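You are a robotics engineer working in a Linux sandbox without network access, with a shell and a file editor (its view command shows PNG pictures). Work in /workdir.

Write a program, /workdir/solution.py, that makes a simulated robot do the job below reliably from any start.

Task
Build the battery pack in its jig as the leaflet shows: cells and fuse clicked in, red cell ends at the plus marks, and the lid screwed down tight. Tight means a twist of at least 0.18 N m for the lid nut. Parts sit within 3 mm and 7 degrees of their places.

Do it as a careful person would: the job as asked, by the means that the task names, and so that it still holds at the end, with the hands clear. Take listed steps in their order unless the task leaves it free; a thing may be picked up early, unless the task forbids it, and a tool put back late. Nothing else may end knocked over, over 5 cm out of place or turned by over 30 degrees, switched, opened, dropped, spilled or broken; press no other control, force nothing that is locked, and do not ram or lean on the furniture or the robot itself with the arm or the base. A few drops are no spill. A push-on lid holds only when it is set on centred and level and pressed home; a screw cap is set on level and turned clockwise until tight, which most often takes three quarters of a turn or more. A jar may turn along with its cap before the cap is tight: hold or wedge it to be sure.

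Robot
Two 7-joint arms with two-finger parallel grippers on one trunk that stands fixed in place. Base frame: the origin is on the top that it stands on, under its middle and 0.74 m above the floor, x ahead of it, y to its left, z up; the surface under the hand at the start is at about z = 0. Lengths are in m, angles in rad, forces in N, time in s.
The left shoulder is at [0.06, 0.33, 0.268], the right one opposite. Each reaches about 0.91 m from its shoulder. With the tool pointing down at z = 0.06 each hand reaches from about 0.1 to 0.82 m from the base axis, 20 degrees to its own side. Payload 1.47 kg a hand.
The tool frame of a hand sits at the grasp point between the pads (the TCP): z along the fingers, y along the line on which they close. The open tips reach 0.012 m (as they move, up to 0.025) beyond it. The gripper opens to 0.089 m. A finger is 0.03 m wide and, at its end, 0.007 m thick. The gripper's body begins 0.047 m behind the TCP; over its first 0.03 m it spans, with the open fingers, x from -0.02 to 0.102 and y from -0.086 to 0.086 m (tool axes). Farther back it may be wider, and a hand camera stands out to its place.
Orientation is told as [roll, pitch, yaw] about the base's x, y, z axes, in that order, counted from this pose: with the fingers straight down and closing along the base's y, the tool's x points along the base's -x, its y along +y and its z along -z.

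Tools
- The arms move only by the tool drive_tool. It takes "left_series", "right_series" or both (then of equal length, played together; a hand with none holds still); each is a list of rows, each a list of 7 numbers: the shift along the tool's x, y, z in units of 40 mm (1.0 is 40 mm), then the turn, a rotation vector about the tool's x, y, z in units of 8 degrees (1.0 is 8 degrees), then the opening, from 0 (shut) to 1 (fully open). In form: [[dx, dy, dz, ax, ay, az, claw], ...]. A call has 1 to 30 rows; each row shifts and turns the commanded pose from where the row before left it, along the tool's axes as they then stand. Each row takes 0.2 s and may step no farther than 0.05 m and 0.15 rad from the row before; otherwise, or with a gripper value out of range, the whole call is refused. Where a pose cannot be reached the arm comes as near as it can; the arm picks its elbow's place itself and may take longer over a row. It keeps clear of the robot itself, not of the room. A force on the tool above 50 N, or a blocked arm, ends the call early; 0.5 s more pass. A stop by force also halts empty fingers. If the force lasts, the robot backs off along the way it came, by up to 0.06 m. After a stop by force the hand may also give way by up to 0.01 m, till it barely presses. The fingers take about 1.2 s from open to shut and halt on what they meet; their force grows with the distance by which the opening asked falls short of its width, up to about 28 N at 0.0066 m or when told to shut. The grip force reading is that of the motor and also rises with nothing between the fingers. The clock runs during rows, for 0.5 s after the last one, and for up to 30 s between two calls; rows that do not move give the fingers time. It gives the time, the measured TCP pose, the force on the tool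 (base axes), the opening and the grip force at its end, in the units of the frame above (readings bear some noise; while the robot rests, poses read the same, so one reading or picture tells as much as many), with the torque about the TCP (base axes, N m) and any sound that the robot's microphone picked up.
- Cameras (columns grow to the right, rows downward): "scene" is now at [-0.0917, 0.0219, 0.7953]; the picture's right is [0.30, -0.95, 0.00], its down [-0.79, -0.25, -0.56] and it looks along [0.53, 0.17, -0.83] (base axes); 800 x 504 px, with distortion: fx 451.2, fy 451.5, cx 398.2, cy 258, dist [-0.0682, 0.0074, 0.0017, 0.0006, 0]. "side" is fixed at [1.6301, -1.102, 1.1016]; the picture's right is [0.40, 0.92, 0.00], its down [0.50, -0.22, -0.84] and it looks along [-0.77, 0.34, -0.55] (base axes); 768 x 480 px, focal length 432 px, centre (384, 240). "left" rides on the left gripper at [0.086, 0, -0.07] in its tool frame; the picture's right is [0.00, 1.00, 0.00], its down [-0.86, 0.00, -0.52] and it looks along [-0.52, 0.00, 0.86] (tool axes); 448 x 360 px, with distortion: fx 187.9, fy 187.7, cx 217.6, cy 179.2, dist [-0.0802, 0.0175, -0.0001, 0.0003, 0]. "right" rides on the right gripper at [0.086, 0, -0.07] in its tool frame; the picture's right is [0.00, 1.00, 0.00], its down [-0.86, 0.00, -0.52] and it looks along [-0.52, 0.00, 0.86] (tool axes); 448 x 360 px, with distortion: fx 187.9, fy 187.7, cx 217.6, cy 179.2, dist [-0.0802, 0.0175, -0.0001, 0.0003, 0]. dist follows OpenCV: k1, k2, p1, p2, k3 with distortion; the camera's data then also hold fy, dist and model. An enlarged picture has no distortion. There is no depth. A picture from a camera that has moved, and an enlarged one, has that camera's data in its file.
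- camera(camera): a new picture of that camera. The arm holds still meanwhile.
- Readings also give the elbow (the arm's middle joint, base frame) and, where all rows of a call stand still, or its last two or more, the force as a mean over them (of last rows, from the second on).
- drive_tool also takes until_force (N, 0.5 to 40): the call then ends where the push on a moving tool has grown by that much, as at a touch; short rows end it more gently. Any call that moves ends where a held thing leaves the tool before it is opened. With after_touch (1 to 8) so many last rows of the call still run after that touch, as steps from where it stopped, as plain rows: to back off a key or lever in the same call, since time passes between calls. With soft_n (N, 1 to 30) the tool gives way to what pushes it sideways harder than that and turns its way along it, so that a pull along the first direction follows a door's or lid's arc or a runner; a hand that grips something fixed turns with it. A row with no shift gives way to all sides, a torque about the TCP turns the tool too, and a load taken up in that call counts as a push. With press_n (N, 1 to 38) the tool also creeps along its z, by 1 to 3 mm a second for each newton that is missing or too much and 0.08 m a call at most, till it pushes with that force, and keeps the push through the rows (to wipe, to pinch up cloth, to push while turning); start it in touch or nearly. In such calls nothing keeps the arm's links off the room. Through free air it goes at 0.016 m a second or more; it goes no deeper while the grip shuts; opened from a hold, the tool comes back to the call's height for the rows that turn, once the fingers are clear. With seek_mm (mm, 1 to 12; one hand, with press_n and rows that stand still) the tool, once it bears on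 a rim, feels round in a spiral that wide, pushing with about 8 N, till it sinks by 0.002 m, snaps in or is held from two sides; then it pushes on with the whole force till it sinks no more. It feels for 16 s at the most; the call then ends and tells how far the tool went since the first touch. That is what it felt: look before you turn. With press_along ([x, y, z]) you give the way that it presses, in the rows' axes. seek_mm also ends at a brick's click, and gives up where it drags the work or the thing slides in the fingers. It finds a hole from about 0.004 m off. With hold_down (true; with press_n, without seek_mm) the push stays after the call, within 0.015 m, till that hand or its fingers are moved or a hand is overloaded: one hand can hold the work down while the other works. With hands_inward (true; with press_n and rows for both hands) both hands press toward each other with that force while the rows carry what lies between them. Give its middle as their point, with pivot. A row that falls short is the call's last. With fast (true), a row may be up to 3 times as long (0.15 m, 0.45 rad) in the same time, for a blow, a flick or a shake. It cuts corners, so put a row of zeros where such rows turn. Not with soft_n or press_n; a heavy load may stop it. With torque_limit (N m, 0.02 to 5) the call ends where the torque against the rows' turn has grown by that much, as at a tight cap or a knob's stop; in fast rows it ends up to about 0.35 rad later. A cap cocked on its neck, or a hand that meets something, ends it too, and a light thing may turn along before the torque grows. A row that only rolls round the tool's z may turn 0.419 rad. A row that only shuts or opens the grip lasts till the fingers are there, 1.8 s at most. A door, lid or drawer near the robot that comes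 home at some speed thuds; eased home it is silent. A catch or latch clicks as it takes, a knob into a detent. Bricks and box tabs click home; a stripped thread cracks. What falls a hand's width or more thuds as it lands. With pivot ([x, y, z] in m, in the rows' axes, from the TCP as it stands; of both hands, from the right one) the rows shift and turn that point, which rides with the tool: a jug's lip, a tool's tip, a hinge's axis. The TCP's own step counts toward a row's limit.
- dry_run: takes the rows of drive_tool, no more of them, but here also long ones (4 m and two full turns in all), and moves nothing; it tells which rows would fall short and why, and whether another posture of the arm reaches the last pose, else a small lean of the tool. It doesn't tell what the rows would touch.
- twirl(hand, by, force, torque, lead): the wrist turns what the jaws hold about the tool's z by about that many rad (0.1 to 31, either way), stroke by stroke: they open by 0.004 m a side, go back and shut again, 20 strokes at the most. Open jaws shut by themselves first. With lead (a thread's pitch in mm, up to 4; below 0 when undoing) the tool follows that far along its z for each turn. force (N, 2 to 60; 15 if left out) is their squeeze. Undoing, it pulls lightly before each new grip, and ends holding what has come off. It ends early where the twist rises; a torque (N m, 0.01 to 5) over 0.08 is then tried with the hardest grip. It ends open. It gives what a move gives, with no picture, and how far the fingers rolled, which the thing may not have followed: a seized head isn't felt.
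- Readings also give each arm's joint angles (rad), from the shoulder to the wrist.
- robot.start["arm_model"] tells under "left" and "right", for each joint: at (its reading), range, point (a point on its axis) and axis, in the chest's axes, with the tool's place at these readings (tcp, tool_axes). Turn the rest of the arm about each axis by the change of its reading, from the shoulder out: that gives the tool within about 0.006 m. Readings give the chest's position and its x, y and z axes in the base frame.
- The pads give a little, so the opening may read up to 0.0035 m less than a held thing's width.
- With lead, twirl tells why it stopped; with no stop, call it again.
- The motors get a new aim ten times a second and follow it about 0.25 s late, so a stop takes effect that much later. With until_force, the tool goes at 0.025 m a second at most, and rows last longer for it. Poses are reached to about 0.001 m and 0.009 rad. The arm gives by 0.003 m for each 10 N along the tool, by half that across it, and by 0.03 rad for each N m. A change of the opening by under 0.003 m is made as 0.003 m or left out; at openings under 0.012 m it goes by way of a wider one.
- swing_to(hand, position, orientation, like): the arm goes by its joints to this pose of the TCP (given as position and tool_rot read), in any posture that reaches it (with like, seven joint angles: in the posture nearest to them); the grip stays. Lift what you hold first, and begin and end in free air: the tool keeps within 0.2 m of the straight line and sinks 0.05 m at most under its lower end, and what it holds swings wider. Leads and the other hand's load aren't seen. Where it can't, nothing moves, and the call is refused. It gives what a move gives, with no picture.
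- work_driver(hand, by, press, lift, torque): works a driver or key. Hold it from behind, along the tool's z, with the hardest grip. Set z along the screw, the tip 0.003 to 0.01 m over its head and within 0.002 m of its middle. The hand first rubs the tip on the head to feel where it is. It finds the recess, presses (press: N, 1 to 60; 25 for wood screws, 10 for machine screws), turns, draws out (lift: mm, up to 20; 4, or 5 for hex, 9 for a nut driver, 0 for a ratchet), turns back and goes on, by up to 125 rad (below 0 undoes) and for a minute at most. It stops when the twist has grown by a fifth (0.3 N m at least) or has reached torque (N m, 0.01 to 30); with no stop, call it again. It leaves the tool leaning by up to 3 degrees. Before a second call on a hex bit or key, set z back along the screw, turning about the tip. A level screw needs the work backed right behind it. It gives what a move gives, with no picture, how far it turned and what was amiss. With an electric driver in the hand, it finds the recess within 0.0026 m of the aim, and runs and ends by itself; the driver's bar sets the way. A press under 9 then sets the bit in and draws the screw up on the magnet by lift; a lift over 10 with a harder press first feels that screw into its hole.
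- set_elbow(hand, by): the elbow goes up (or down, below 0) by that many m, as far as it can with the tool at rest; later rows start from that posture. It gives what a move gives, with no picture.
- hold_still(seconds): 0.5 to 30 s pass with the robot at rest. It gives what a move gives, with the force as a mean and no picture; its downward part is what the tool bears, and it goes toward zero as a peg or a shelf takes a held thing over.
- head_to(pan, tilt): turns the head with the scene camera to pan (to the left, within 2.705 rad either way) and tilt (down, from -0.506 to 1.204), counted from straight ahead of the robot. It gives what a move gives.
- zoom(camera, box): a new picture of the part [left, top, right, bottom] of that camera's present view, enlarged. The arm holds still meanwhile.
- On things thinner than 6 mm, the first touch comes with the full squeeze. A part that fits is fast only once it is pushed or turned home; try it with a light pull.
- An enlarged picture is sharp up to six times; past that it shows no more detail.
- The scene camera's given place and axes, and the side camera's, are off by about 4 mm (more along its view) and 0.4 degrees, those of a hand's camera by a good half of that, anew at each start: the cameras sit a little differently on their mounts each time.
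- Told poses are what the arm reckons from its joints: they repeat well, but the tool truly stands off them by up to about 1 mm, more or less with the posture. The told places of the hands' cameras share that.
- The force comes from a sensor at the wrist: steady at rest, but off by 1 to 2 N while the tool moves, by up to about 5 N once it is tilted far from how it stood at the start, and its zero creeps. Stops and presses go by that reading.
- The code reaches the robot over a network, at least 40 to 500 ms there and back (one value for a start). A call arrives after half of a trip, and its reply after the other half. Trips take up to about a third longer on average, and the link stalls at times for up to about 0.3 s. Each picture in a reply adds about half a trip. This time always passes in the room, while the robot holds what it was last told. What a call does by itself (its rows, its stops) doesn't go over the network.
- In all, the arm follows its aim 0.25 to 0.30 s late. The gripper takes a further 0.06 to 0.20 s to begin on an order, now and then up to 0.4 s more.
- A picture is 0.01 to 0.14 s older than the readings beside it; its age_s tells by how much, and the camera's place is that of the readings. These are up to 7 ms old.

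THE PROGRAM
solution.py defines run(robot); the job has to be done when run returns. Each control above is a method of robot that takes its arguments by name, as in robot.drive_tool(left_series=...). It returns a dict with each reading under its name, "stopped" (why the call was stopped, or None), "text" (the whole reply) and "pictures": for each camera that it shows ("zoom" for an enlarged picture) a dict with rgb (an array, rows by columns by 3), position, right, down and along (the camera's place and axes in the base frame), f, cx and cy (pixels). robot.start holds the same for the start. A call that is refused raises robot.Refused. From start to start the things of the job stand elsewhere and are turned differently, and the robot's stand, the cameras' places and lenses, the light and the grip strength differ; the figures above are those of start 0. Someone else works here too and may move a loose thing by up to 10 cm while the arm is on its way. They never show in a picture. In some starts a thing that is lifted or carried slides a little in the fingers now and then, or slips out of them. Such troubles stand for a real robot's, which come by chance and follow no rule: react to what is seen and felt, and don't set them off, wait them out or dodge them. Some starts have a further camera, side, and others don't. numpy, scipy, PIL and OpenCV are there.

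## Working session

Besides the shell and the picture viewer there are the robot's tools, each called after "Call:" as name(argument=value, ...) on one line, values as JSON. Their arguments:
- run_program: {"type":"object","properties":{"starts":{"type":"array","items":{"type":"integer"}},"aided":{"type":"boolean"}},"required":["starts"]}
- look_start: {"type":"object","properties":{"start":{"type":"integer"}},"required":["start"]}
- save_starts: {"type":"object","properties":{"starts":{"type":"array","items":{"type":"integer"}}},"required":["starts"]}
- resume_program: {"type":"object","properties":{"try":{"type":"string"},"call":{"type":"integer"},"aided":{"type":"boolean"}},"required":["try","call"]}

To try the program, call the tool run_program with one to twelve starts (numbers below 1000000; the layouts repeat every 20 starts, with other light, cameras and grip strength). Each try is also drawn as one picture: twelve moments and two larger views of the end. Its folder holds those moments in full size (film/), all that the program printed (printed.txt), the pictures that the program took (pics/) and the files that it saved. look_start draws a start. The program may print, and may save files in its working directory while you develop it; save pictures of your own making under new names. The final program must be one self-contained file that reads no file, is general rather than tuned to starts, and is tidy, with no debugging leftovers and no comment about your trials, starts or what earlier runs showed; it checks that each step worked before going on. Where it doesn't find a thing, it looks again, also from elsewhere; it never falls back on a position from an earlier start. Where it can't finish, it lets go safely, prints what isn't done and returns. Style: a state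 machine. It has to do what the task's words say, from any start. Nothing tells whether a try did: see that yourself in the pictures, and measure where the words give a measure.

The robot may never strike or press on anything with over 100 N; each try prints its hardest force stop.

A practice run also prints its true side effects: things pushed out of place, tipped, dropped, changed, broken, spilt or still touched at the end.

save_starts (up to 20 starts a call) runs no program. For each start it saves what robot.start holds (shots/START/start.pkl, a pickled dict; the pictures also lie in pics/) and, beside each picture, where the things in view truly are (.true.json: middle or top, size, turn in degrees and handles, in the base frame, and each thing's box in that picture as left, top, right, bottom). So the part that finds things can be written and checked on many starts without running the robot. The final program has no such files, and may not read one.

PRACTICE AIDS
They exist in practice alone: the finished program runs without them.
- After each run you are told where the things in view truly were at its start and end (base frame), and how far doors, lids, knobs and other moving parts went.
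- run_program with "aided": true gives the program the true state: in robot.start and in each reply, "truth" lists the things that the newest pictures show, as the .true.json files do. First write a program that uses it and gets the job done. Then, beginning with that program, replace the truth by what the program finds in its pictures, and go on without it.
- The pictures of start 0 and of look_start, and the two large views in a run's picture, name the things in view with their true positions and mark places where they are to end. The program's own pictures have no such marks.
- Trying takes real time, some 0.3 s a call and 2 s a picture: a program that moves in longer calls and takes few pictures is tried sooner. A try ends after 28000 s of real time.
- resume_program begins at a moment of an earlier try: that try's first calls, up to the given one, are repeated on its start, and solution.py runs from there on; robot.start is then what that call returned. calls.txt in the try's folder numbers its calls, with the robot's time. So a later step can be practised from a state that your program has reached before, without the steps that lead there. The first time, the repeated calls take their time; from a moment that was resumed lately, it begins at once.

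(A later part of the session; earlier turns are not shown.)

```bash
cd /workdir; cat > dev.py <<'EOF'
import numpy as np, cv2, os, pickle
from scipy.spatial.transform import Rotation as Rot
R0=np.diag([-1.,1,-1])
def rmat(rpy): return Rot.from_euler('xyz',rpy).as_matrix()@R0
def rpy(R): return Rot.from_matrix(R@R0.T).as_euler('xyz')
class Dev:
    def __init__(s,robot):
        s.r=robot; s.last=robot.start; s.claw={h:min(1,robot.start[h+'_width']/0.0889) for h in('left','right')}; s.n=0
    def pose(s,h): return np.array(s.last[h+'_position']),rmat(s.last[h+'_tool_rot'])
    def rows(s,h,p,R,claw=None,step=0.04,astep=0.13):
        p0,Ra=s.pose(h); p=np.array(p,float)
        rv=Rot.from_matrix(Ra.T@R).as_rotvec()
        n=int(max(1,np.ceil(np.linalg.norm(p-p0)/step),np.ceil(np.linalg.norm(rv)/astep)))
        if claw is not None: s.claw[h]=claw
        out=[];Rc=Ra
        for i in range(n):
            d=Rc.T@((p-p0)/n)
            out.append([*(d/0.04),*(rv/n/np.radians(8)),s.claw[h]])
            Rc=Rc@Rot.from_rotvec(rv/n).as_matrix()
        return [[float(x) for x in r] for r in out]
    def go(s,h,p,R=None,claw=None,step=0.04,astep=0.13,**kw):
        if R is None: R=s.pose(h)[1]
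        elif np.ndim(R)==1: R=rmat(R)
        rows=s.rows(h,p,R,claw,step,astep)
        for i in range(0,len(rows),30):
            s.last=s.r.drive_tool(**{h+'_series':rows[i:i+30]},**kw)
            if s.last['stopped']: print('STOPPED',s.last['stopped']); break
        return s.last
    def grip(s,h,w,n=1):
        s.claw[h]=float(np.clip(w/0.0889,0,1))
        s.last=s.r.drive_tool(**{h+'_series':[[0,0,0,0,0,0,s.claw[h]]]*n}); return s.last
    def show(s,tag,h='left'):
        l=s.last
        print(tag,'t',l['clock'],'p',l[h+'_position'],'rot',l[h+'_tool_rot'],'F',l[h+'_force'],'T',l[h+'_torque'],'w',l[h+'_width'],'g',l[h+'_grasp_force'],'stop',l['stopped'],[x for x in l['text'].split('\n') if not x.startswith(('left_','right_','chest','clock','head'))])
    def save(s,name,pic):
        os.makedirs('out',exist_ok=True)
        cv2.imwrite(f'out/{name}.png',pic['rgb'][:,:,::-1])
        pickle.dump(dict(pic,state={k:v for k,v in s.last.items() if k!='pictures'}),open(f'out/{name}.pkl','wb'))
    def cam(s,c,name):
        r=s.r.camera(camera=c); s.save(name,r['pictures'][c]); return r['pictures'][c]
    def zoom(s,c,box,name):
        r=s.r.zoom(camera=c,box=[int(b) for b in box]); s.save(name,r['pictures']['zoom']); return r['pictures']['zoom']
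EOF
cat > solution.py <<'EOF'
import sys,os
sys.path.insert(0,'/workdir')
from dev import *
def run(robot):
    print(os.getcwd(), [a for a in dir(robot) if not a.startswith('_')])
    d=Dev(robot)
    r=d.go('right',[0.35,-0.35,0.35]); print(r['text']); print(r.keys(), r['pictures'].keys())
    # left hand camera facing the leaflet
    r=d.go('left',[0.45,0.22,0.28],[0,0,0]); d.show('a')
    r=d.go('left',[0.45,0.16,0.25],[-0.35,0,0]); d.show('a')
    d.cam('left','l0')
    R=Rot.from_euler('x',-0.3).as_matrix()@rmat([0,0,-np.pi/2])
    r=d.go('left',[0.45,0.16,0.25],R); d.show('b'); print(r['text'])
    d.cam('left','l1')
    for i,b in enumerate([[60,40,224,200],[224,40,388,200],[60,150,224,310],[224,150,388,310]]):
        z=d.zoom('left',b,f'z{i}'); print({k:(v if k!='rgb' else v.shape) for k,v in z.items()})
    z=d.zoom('scene',[260,100,520,420],'s0'); print({k:(v if k!='rgb' else v.shape) for k,v in z.items()})
EOF
```

```text
(no output)
```

Call:
run_program(starts=[0])

```text
start 0: the program ran to its end; ended at 14 s after 11 calls; force stops 0; side effects: none; picture: runs/003_start0/film.png
truly, at the start (base frame, m): protection board middle [0.232, 0.105, 0.023], turned 180.0 degrees; output module middle [0.213, 0.185, 0.019], turned -180.0 degrees; battery case lid middle [0.487, 0.3, 0.031], turned -180.0 degrees; pack cell middle [0.747, 0.334, 0.017], turned -90.0 degrees; pack cell middle [0.747, 0.297, 0.017], turned 90.0 degrees; pack cell middle [0.747, 0.26, 0.017], turned 90.0 degrees; pack cell middle [0.747, 0.223, 0.017], turned -90.0 degrees; pack cell middle [0.747, 0.186, 0.017], turned 90.0 degrees; pack cell middle [0.747, 0.149, 0.017], turned -90.0 degrees; pack cell middle [0.747, 0.112, 0.017], turned -90.0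 degrees; pack cell middle [0.747, 0.075, 0.017], turned 90.0 degrees; pack fuse middle [0.167, 0.105, 0.02], turned -180.0 degrees; lid nut middle [0.242, 0.33, 0.016], turned -180.0 degrees; lid nut middle [0.18, 0.33, 0.016], turned -180.0 degrees; lid nut middle [0.242, 0.265, 0.016], turned -180.0 degrees; lid nut middle [0.18, 0.265, 0.016], turned -180.0 degrees
truly, at the end (base frame, m): protection board middle [0.232, 0.105, 0.023], turned 180.0 degrees; output module middle [0.213, 0.185, 0.019], turned -180.0 degrees; battery case lid middle [0.487, 0.3, 0.031], turned -180.0 degrees; pack cell middle [0.747, 0.334, 0.017], turned -90.0 degrees; pack cell middle [0.747, 0.297, 0.017], turned 90.0 degrees; pack cell middle [0.747, 0.26, 0.017], turned 90.0 degrees; pack cell middle [0.747, 0.223, 0.017], turned -90.0 degrees; pack cell middle [0.747, 0.186, 0.017], turned 90.0 degrees; pack cell middle [0.747, 0.149, 0.017], turned -90.0 degrees; pack cell middle [0.747, 0.112, 0.017], turned -90.0 degrees; pack cell middle [0.747, 0.075, 0.017], turned 90.0 degrees; pack fuse middle [0.167, 0.105, 0.02], turned -180.0 degrees; lid nut middle [0.242, 0.33, 0.016], turned -180.0 degrees; lid nut middle [0.242, 0.265, 0.016], turned -180.0 degrees; lid nut middle [0.18, 0.265, 0.016], turned -180.0 degrees; battery case middle [0.477, 0.15, 0.026], turned -180.0 degrees
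p [0.4496, 0.1595, 0.2501] rot [-0.351, 0.002, 0.0] F [-0.6, -0.4, 0.2] T [0.06, -0.08, 0.01] w 0.0889 g 0.0 stop None ["left joints allow a turn about the tool's z of: [6.109, -0.349]"]
b t 11.2 p [0.4501, 0.1601, 0.2498] rot [0.002, -0.3, -1.575] F [-0.5, -0.9, 0.0] T [0.13, -0.06, 0.01] w 0.0889 g 0.1 stop None ["left joints allow a turn about the tool's z of: [4.712, -1.92]"]
clock: 11.2
left_position: [0.4501, 0.1601, 0.2498]
left_tool_rot: [0.002, -0.3, -1.575]
left_force: [-0.5, -0.9, 0.0]
left_torque: [0.13, -0.06, 0.01]
left_width: 0.0889
left_grasp_force: 0.1
left_joint angles: [-0.707, -0.365, 0.874, 2.229, 0.625, 1.185, 1.454]
left_elbow: [0.0311, 0.2521, 0.5542]
right_position: [0.3499, -0.3489, 0.3501]
right_tool_rot: [0.0, 0.0, 0.0]
right_force: [0.1, -0.2, -0.1]
right_torque: [0.04, 0.01, 0.0]
right_width: 0.0889
right_grasp_force: 0.0
right_joint angles: [0.244, -0.653, -0.209, 2.248, -0.127, 1.536, -3.06]
right_elbow: [-0.0701, -0.3741, 0.532]
left joints allow a turn about the tool's z of: [4.712, -1.92]
chest position: [0.0, -0.0001, 0.2681]
chest axes: [[1.0, 0.0, 0.0], [0.0, 1.0, 0.0], [0.0, 0.0, 1.0]]
head pan, tilt: [0.309, 0.977]
{'position': array([0.4503, 0.2624, 0.2926]), 'right': array([ 1.0e+00, -7.0e-04,  1.6e-03]), 'down': array([-0.0016, -0.6643,  0.7475]), 'along': array([ 5.000e-04, -7.475e-01, -6.643e-01]), 'f': 388.0, 'cx': 394.1, 'cy': 312.9, 'age_s': 0.046, 'rgb': (358, 448, 3)}
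{'position': array([0.4503, 0.2624, 0.2926]), 'right': array([ 1.0e+00, -5.0e-04,  1.5e-03]), 'down': array([-0.0015, -0.6643,  0.7475]), 'along': array([ 6.000e-04, -7.475e-01, -6.643e-01]), 'f': 386.8, 'cx': 26.1, 'cy': 312.7, 'age_s': 0.041, 'rgb': (358, 448, 3)}
{'position': array([0.4503, 0.2624, 0.2925]), 'right': array([ 1.0e+00, -5.0e-04,  1.4e-03]), 'down': array([-0.0014, -0.6643,  0.7475]), 'along': array([ 6.000e-04, -7.475e-01, -6.643e-01]), 'f': 389.3, 'cx': 394.2, 'cy': 63.9, 'age_s': 0.023, 'rgb': (358, 448, 3)}
{'position': array([0.4503, 0.2624, 0.2925]), 'right': array([ 1.0e+00, -5.0e-04,  1.4e-03]), 'down': array([-0.0014, -0.6643,  0.7475]), 'along': array([ 6.000e-04, -7.475e-01, -6.643e-01]), 'f': 387.6, 'cx': 26.0, 'cy': 64.1, 'age_s': 0.019, 'rgb': (358, 448, 3)}
{'position': array([-0.0917,  0.0219,  0.7953]), 'right': array([ 0.3044, -0.9526,  0.    ]), 'down': array([-0.79  , -0.2524, -0.5587]), 'along': array([ 0.5322,  0.17  , -0.8294]), 'f': 702.4, 'cx': 413.2, 'cy': 250.1, 'age_s': 0.032, 'rgb': (506, 800, 3)}
```

```bash
cd /workdir; ls -R runs/003_start0 out | head -70; cat runs/003_start0/printed.txt | head -30; cat runs/003_start0/calls.txt
```

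```text
runs/003_start0:
calls.txt
film
film.png
out
pics
printed.txt
solution.py

runs/003_start0/film:
00_0s.png
01_0s.png
02_6s.png
03_6s.png
04_6s.png
05_6s.png
06_11s.png
07_11s.png
08_11s.png
09_11s.png
10_14s.png
11_14s.png

runs/003_start0/out:
l0.pkl
l0.png
l1.pkl
l1.png
s0.pkl
s0.png
z0.pkl
z0.png
z1.pkl
z1.png
z2.pkl
z2.png
z3.pkl
z3.png

runs/003_start0/pics:
000_left.json
000_left.png
000_right.json
000_right.png
000_scene.json
000_scene.png
000_side.json
000_side.png
005_left.json
005_left.png
008_left.json
008_left.png
009_zoom.json
009_zoom.png
010_zoom.json
010_zoom.png
011_zoom.json
011_zoom.png
012_zoom.json
012_zoom.png
013_zoom.json
013_zoom.png
/workdir/runs/003_start0 ['Refused', 'start']
clock: 3.7
left_position: [0.4115, 0.4914, 0.3142]
left_tool_rot: [0.0, 0.0, 0.0]
left_force: [0.0, -0.3, 0.2]
left_torque: [0.05, 0.0, -0.01]
left_width: 0.0889
left_grasp_force: 0.0
left_joint angles: [-1.075, -0.375, 0.539, 2.108, 0.194, 1.363, 2.532]
left_elbow: [0.0531, 0.2589, 0.5569]
right_position: [0.35, -0.3488, 0.3502]
right_tool_rot: [0.0, 0.0, 0.0]
right_force: [0.1, -0.2, -0.1]
right_torque: [0.05, 0.02, -0.01]
right_width: 0.0889
right_grasp_force: 0.2
right_joint angles: [0.244, -0.653, -0.209, 2.248, -0.127, 1.536, -3.06]
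right_elbow: [-0.071, -0.3741, 0.532]
right joints allow a turn about the tool's z of: [6.283, -1.396]
chest position: [0.0, -0.0001, 0.2681]
chest axes: [[1.0, 0.0, 0.0], [0.0, 1.0, 0.0], [0.0, 0.0, 1.0]]
head pan, tilt: [0.309, 0.977]
dict_keys(['stopped', 'text', 'clock', 'left_position', 'left_tool_rot', 'left_force', 'left_torque', 'left_width', 'left_grasp_force', 'left_joint angles', 'left_elbow', 'right_position', 'right_tool_rot', 'right_force', 'right_torque', 'right_width', 'right_grasp_force', 'right_joint angles', 'right_elbow', "right joints allow a turn about the tool's z of", 'chest position', 'chest axes', 'head pan, tilt', 'pictures']) dict_keys([])
a t 5.9 p [0.45, 0.2198, 0.2802] rot [0.004, 0.0, 0.002] F [0.6, -0.1, -0.4] T [0.04, 0.09, 0.01] w 0.0889 g 0.1 stop None ["left joints allow a turn about the tool's z of: [6.283, -0.524]"]
a t 7.3 p [0.4496, 0.1595, 0.2501] rot [-0.351, 0.002, 0.0] F [-0.6, -0.4, 0.2] T [0.06, -0.08, 0.01] w 0.0889 g 0.0 stop None ["left joints allow a turn about the tool's z of: [6.109, -0.349]"]
b t 11.2 p [0.4501, 0.1601, 0.2498] rot [0.002, -0.3, -1.575] F [-0.5, -0.9, 0.0] T [0.13, -0.06, 0.01] w 0.0889 g 0.1 stop None ["left joints allow a turn about the tool's z of: [4.712, -1.92]"]
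clock: 11.2
left_position: [0.4501, 0.1601, 0.2498]
left_tool_rot: [0.002, -0.3, -1.575]
left_force: [-0.5, -0.9, 0.0]
1 3.7 s drive_tool
2 5.9 s drive_tool
3 7.3 s drive_tool
4 7.6 s camera
5 11.2 s drive_tool
6 11.5 s camera
7 12.0 s zoom
8 12.4 s zoom
9 12.9 s zoom
10 13.4 s zoom
11 13.8 s zoomls: cannot access 'out': No such file or directory
```

View /workdir/runs/003_start0/film.png

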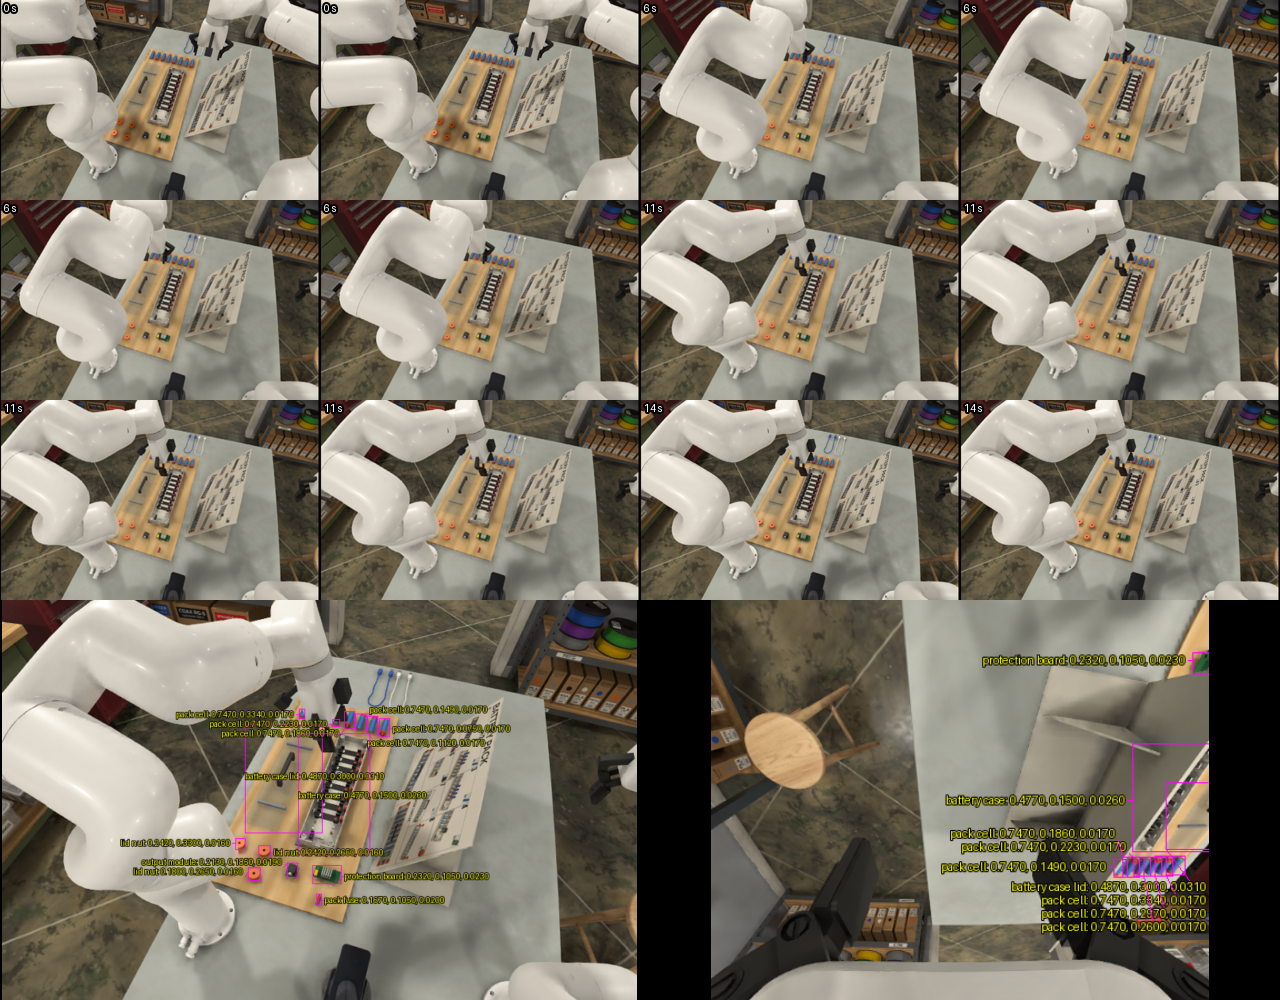

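```bash
cd /workdir; cat > mont.py <<'EOF'
import sys,cv2,numpy as np
# mont.py out cols scale files...
out,cols,sc=sys.argv[1],int(sys.argv[2]),float(sys.argv[3]); fs=sys.argv[4:]
ims=[cv2.imread(f) for f in fs]
ims=[cv2.resize(i,None,fx=sc,fy=sc,interpolation=cv2.INTER_CUBIC if sc>1 else cv2.INTER_AREA) for i in ims]
H=max(i.shape[0] for i in ims);W=max(i.shape[1] for i in ims)
rows=(len(ims)+cols-1)//cols
M=np.zeros((rows*H,cols*W,3),np.uint8)
for k,(i,f) in enumerate(zip(ims,fs)):
    r,c=divmod(k,cols); M[r*H:r*H+i.shape[0],c*W:c*W+i.shape[1]]=i
    cv2.putText(M,f.split('/')[-1][:-4],(c*W+3,r*H+14),0,0.5,(0,255,255),1)
cv2.imwrite(out,M)
EOF
cd runs/003_start0/out; python3 /workdir/mont.py /workdir/tmp/a.png 2 1.5 l0.png l1.png z0.png z1.png z2.png z3.png
```

```text
(no output)
```

View /workdir/tmp/a.png

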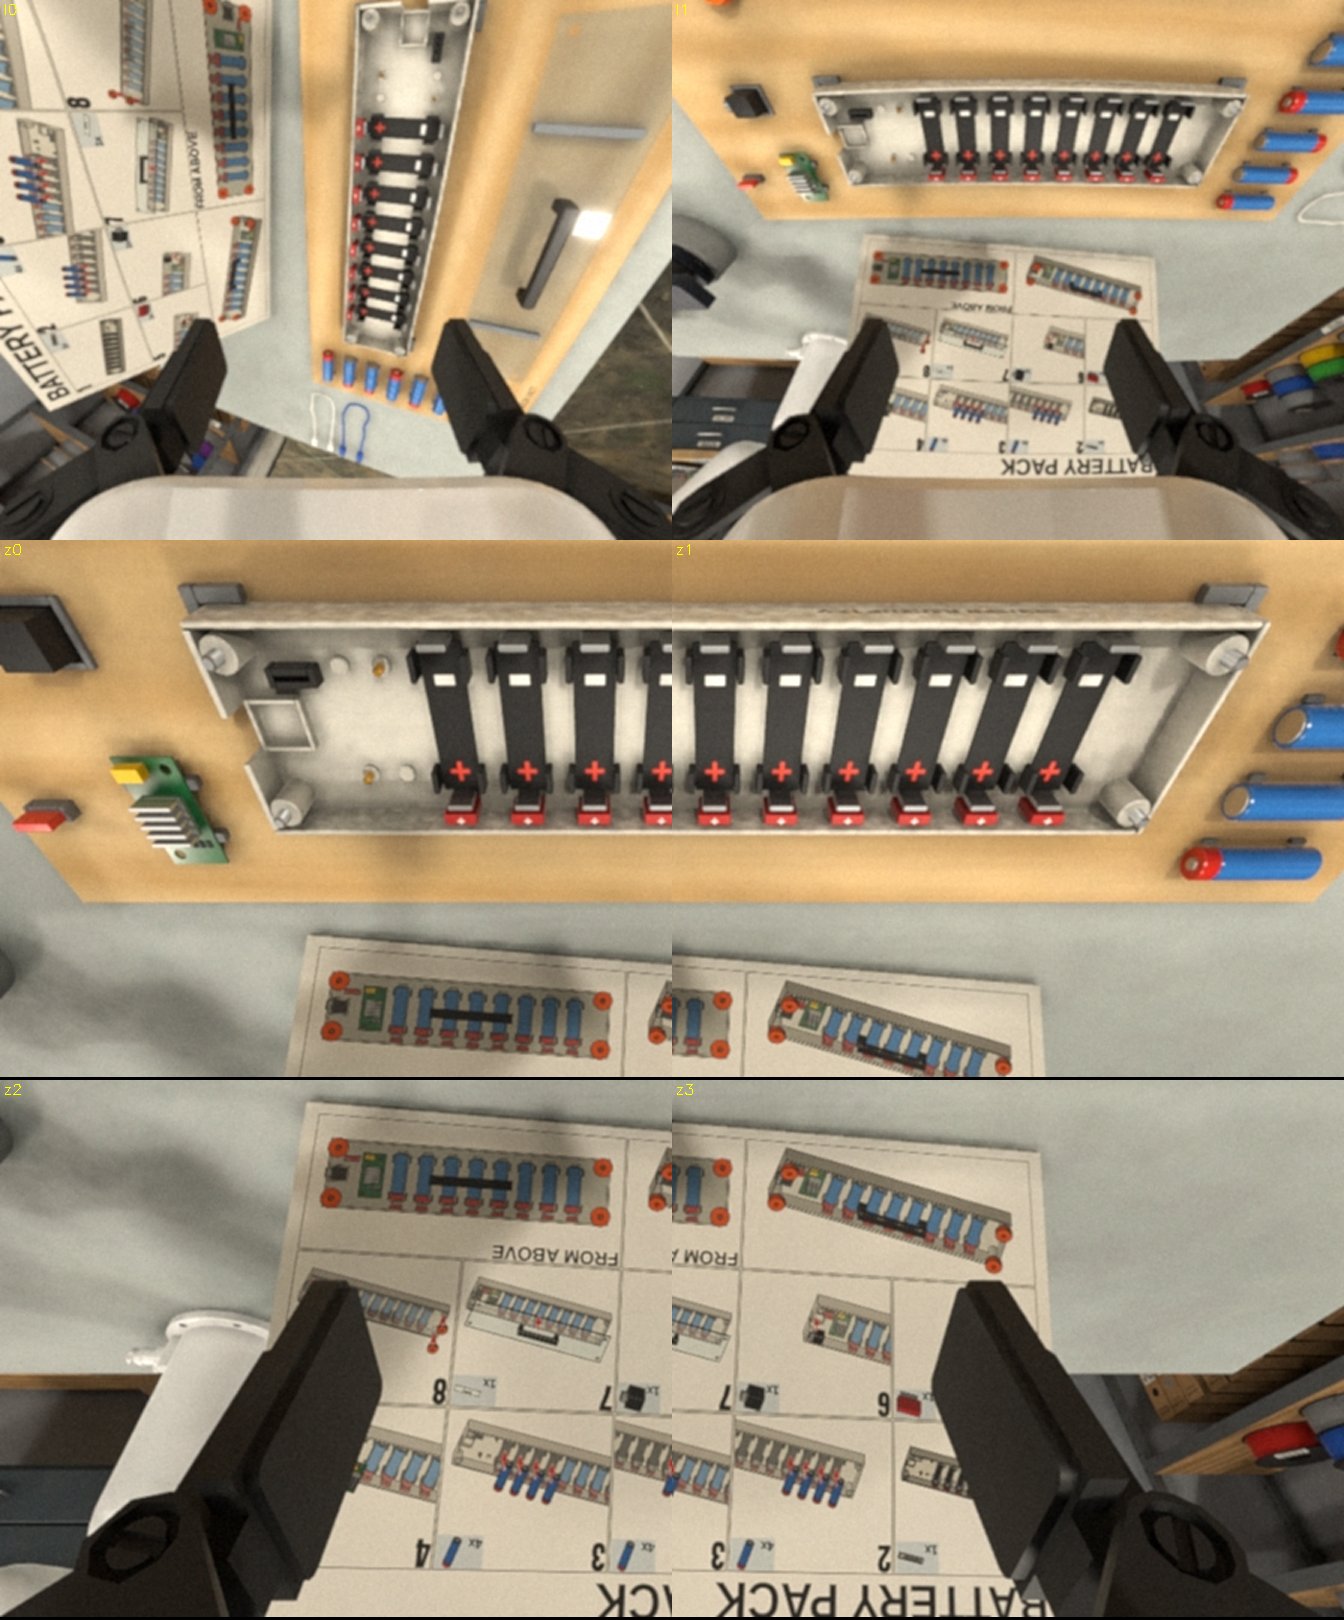

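```bash
cd /workdir; cat >> dev.py <<'EOF'
def project(pic,P):
    P=np.atleast_2d(P)-pic['position']
    x=P@pic['right']/(P@pic['along']); y=P@pic['down']/(P@pic['along'])
    if pic.get('dist') is not None:
        k1,k2,p1,p2,k3=pic['dist']; r2=x*x+y*y; g=1+k1*r2+k2*r2*r2+k3*r2**3
        x,y=x*g+2*p1*x*y+p2*(r2+2*x*x), y*g+p1*(r2+2*y*y)+2*p2*x*y
    return np.c_[pic['cx']+pic['f']*x,pic['cy']+pic.get('fy',pic['f'])*y]
def zoom_at(d,P,half,name,h='left'):
    p,R=d.pose(h); c0=d.r.start['pictures'][h]
    p0=np.array(d.r.start[h+'_position']);Ra=rmat(d.r.start[h+'_tool_rot'])
    pic=dict(c0); pic['position']=p+R@Ra.T@(c0['position']-p0)
    for k in('right','down','along'): pic[k]=R@Ra.T@c0[k]
    u,v=project(pic,P)[0]; dist=np.linalg.norm(np.array(P)-pic['position'])
    hw=max(37,half/dist*188); hh=hw*360/448
    u=np.clip(u,hw,448-hw); v=np.clip(v,hh,360-hh)
    return d.zoom(h,[u-hw,v-hh,u+hw,v+hh],name)
Dev.zoom_at=zoom_at
def ori(yaw,tilt=0):
    # tilt>0 : camera looks more toward the horizon
    return Rot.from_euler('z',yaw).as_matrix()@Rot.from_euler('y',-tilt).as_matrix()@R0
def cam_to(d,c,yaw,tilt=0,h='left'):
    R=ori(yaw,tilt); return d.go(h,np.array(c)-R@[0.086,0,-0.07],R)
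Dev.cam_to=cam_to
EOF
cat > solution.py <<'EOF'
import sys,os
sys.path.insert(0,'/workdir')
from dev import *
def run(robot):
    d=Dev(robot)
    r=d.go('right',[0.35,-0.35,0.35])
    d.go('left',[0.45,0.22,0.30],[0,0,0])
    d.cam_to([0.45,0.2,0.30],-np.pi/2,0.7); d.show('b')
    d.cam('left','l1')
    k=0
    for v in (50,100,150):
        for u in (130,190,250):
            d.zoom('left',[u,v,u+80,v+64],f'z{k}'); k+=1
    # close-ups
    d.go('left',[0.45,0.22,0.25],ori(-np.pi/2))
    d.cam_to([0.33,0.16,0.16],-np.pi/2,-0.1); d.show('c')
    d.cam('left','c0'); d.zoom_at([0.335,0.15,0.015],0.055,'c1')
    d.zoom_at([0.325,0.172,0.015],0.02,'c2')
    d.zoom_at([0.305,0.15,0.015],0.02,'c3')
    d.zoom_at([0.40,0.15,0.015],0.055,'c4')
    d.cam_to([0.32,0.24,0.15],-np.pi/2,0.0); d.show('c')
    d.zoom_at([0.335,0.15,0.015],0.055,'c5')
    d.zoom_at([0.40,0.15,0.015],0.05,'c6')
    d.zoom_at([0.213,0.185,0.015],0.03,'c7')
    d.cam_to([0.23,0.19,0.15],-np.pi/2,0.0); d.show('c')
    d.cam('left','d0')
    d.zoom_at([0.213,0.185,0.015],0.03,'d1')
    d.zoom_at([0.232,0.105,0.02],0.04,'d2')
    d.zoom_at([0.167,0.105,0.02],0.02,'d3')
    d.zoom_at([0.242,0.265,0.02],0.02,'d4')
EOF
```

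```text
(no output)
```

Call:
run_program(starts=[0])

```text
start 0: the program ran to its end; ended at 30 s after 30 calls; force stops 0; side effects: none; picture: runs/004_start0/film.png
truly, at the start (base frame, m): protection board middle [0.232, 0.105, 0.023], turned 180.0 degrees; output module middle [0.213, 0.185, 0.019], turned -180.0 degrees; battery case lid middle [0.487, 0.3, 0.031], turned -180.0 degrees; pack cell middle [0.747, 0.334, 0.017], turned -90.0 degrees; pack cell middle [0.747, 0.297, 0.017], turned 90.0 degrees; pack cell middle [0.747, 0.26, 0.017], turned 90.0 degrees; pack cell middle [0.747, 0.223, 0.017], turned -90.0 degrees; pack cell middle [0.747, 0.186, 0.017], turned 90.0 degrees; pack cell middle [0.747, 0.149, 0.017], turned -90.0 degrees; pack cell middle [0.747, 0.112, 0.017], turned -90.0 degrees; pack cell middle [0.747, 0.075, 0.017], turned 90.0 degrees; pack fuse middle [0.167, 0.105, 0.02], turned -180.0 degrees; lid nut middle [0.242, 0.33, 0.016], turned -180.0 degrees; lid nut middle [0.18, 0.33, 0.016], turned -180.0 degrees; lid nut middle [0.242, 0.265, 0.016], turned -180.0 degrees; lid nut middle [0.18, 0.265, 0.016], turned -180.0 degrees
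truly, at the end (base frame, m): protection board middle [0.232, 0.105, 0.023], turned 180.0 degrees; output module middle [0.213, 0.185, 0.019], turned -180.0 degrees; battery case lid middle [0.487, 0.3, 0.031], turned -180.0 degrees; pack cell middle [0.747, 0.334, 0.017], turned -90.0 degrees; pack cell middle [0.747, 0.297, 0.017], turned 90.0 degrees; pack cell middle [0.747, 0.26, 0.017], turned 90.0 degrees; pack cell middle [0.747, 0.223, 0.017], turned -90.0 degrees; pack cell middle [0.747, 0.186, 0.017], turned 90.0 degrees; pack cell middle [0.747, 0.149, 0.017], turned -90.0 degrees; pack cell middle [0.747, 0.112, 0.017], turned -90.0 degrees; pack cell middle [0.747, 0.075, 0.017], turned 90.0 degrees; pack fuse middle [0.167, 0.105, 0.02], turned -180.0 degrees; battery case middle [0.477, 0.15, 0.026], turned -180.0 degrees; battery kit board middle [0.477, 0.21, 0.009], turned -180.0 degrees; battery pack leaflet middle [0.462, -0.106, 0.133], turned 174.0 degrees
b t 10.1 p [0.4502, 0.0897, 0.3019] rot [0.002, -0.696, -1.569] F [-0.9, -0.8, -0.3] T [0.05, -0.1, 0.06] w 0.0889 g 0.1 stop None ["left joints allow a turn about the tool's z of: [4.538, -1.745]"]
c t 20.5 p [0.3309, 0.0814, 0.0829] rot [-0.005, 0.094, -1.569] F [0.2, -0.2, 0.3] T [0.05, 0.03, 0.01] w 0.0889 g 0.1 stop None ["left joints allow a turn about the tool's z of: [5.411, -1.396]"]
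c t 24.7 p [0.3201, 0.1533, 0.0798] rot [0.002, 0.002, -1.573] F [-0.2, -0.5, -0.2] T [0.08, -0.03, 0.0] w 0.0889 g 0.1 stop None ["left joints allow a turn about the tool's z of: [5.236, -1.745]"]
c t 27.6 p [0.2293, 0.1035, 0.0802] rot [0.007, 0.003, -1.573] F [0.1, -0.7, -0.2] T [0.11, 0.02, 0.0] w 0.0889 g 0.2 stop None ["left joints allow a turn about the tool's z of: [6.283, -1.396]"]
```

```bash
cd /workdir/runs/004_start0/out; python3 -c "
import cv2,numpy as np
ims=[cv2.imread(f'z{k}.png')[:350,:440] for k in range(9)]
M=np.vstack([np.hstack(ims[r*3:r*3+3]) for r in range(3)])
cv2.imwrite('/workdir/tmp/a.png',cv2.resize(M[::-1,::-1],None,fx=1.2,fy=1.2))
"; python3 /workdir/mont.py /workdir/tmp/b.png 3 1.2 c1.png c2.png c3.png c4.png c5.png c6.png c7.png d0.png d1.png d2.png d3.png d4.png
```

```text
(no output)
```

View /workdir/tmp/a.png

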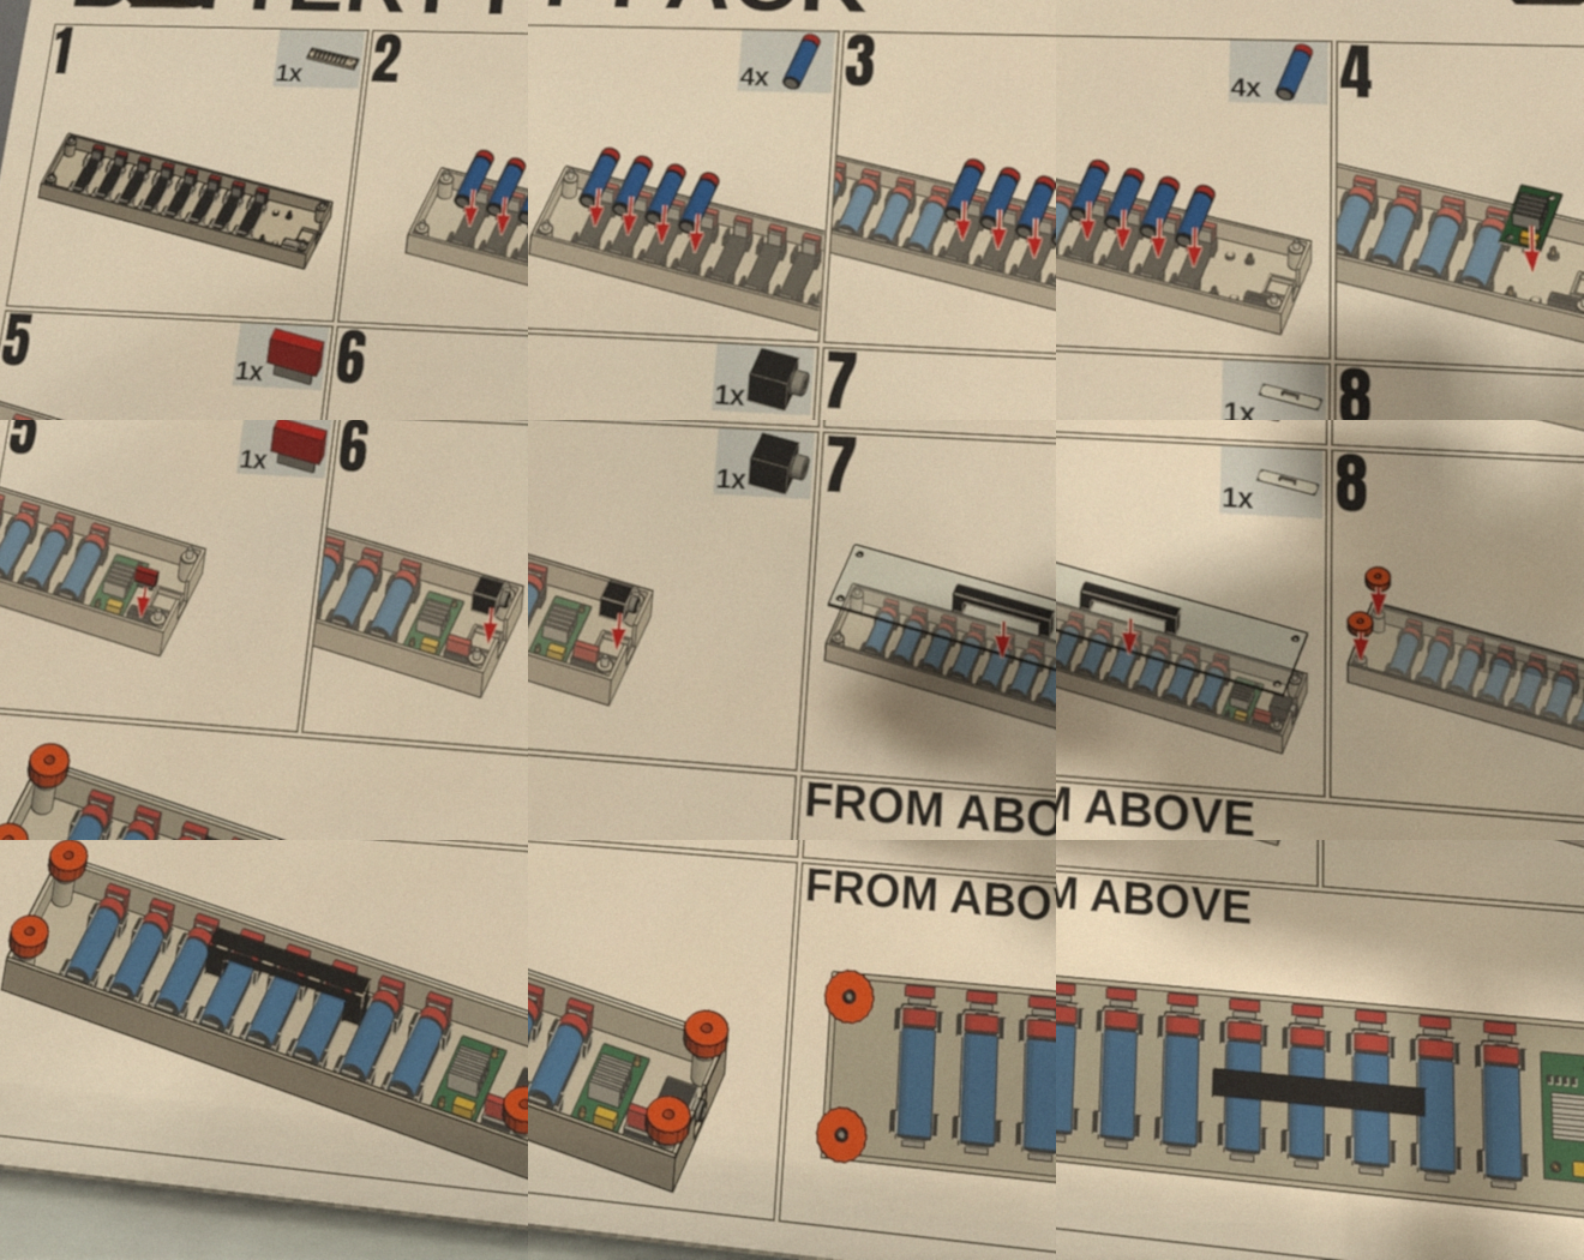

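View /workdir/tmp/b.png

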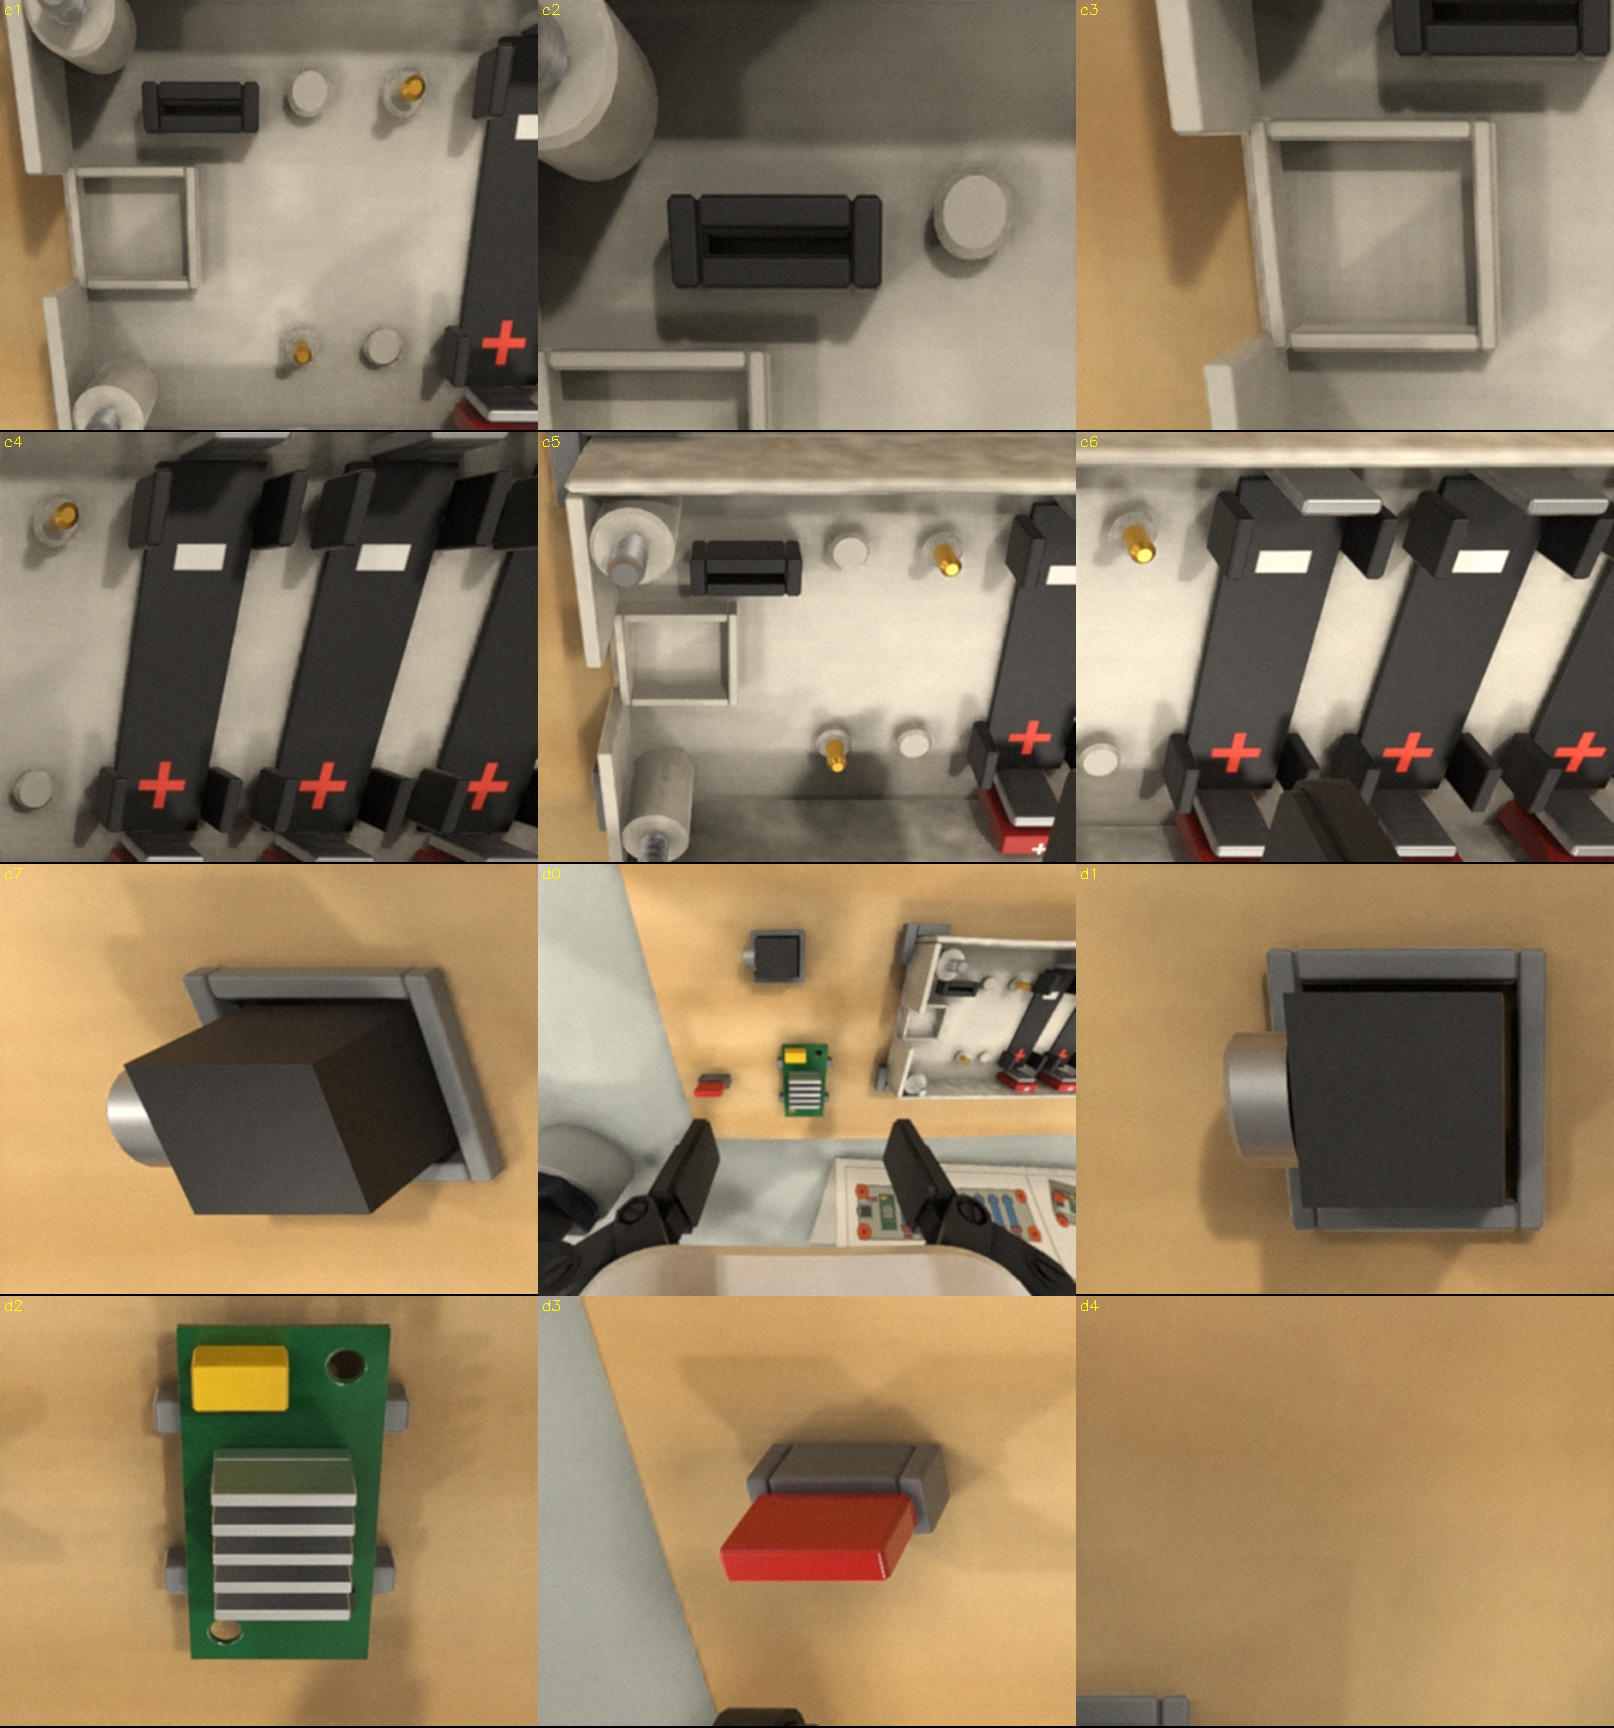

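```bash
cd /workdir; cat > solution.py <<'EOF'
import sys,os
sys.path.insert(0,'/workdir')
from dev import *
def dry(d,h,p,yaw):
    p0,Ra=d.pose(h); R=ori(yaw)
    y0=d.last[h+'_tool_rot'][2]
    rows=[[*(Ra.T@(np.array([p[0],p[1],0.12])-p0)/0.04),0,0,-(yaw-y0)/np.radians(8),0.5],[0,0,(0.12-p[2])/0.04,0,0,0,0.5]]
    r=d.r.dry_run(**{h+'_series':[[float(x) for x in r] for r in rows]}); print('DRY',h,p,round(yaw,2),r['text'][:300].replace('\n',' / '))
def run(robot):
    d=Dev(robot)
    r=d.go('right',[0.35,-0.35,0.35])
    d.go('left',[0.40,0.22,0.20],ori(-np.pi/2)); d.show('a')
    for i in range(3):
        d.last=robot.drive_tool(left_series=[[0,0,0,0,0,0,1]]); d.show('still')
    for i in range(3):
        d.go('left',[0.40,0.22,0.20],ori(-np.pi/2)); d.show('corr')
    for i in range(4):
        d.last=robot.drive_tool(left_series=[[0.005,0,0,0,0,0,1]]); d.show('0.2mm')
    for p in ([0.18,0.33,0.02],[0.242,0.33,0.02],[0.18,0.265,0.02],[0.167,0.105,0.03]):
        for yaw in (0,-np.pi/2,-np.pi,-1.5*np.pi): dry(d,'left',p,yaw)
    for yaw in (0,-np.pi):
        dry(d,'left',[0.747,0.075,0.02],yaw)
    for yaw in (0,np.pi/2,np.pi,1.5*np.pi):
        dry(d,'right',[0.18,0.33,0.02],yaw)
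EOF
```

```text
(no output)
```

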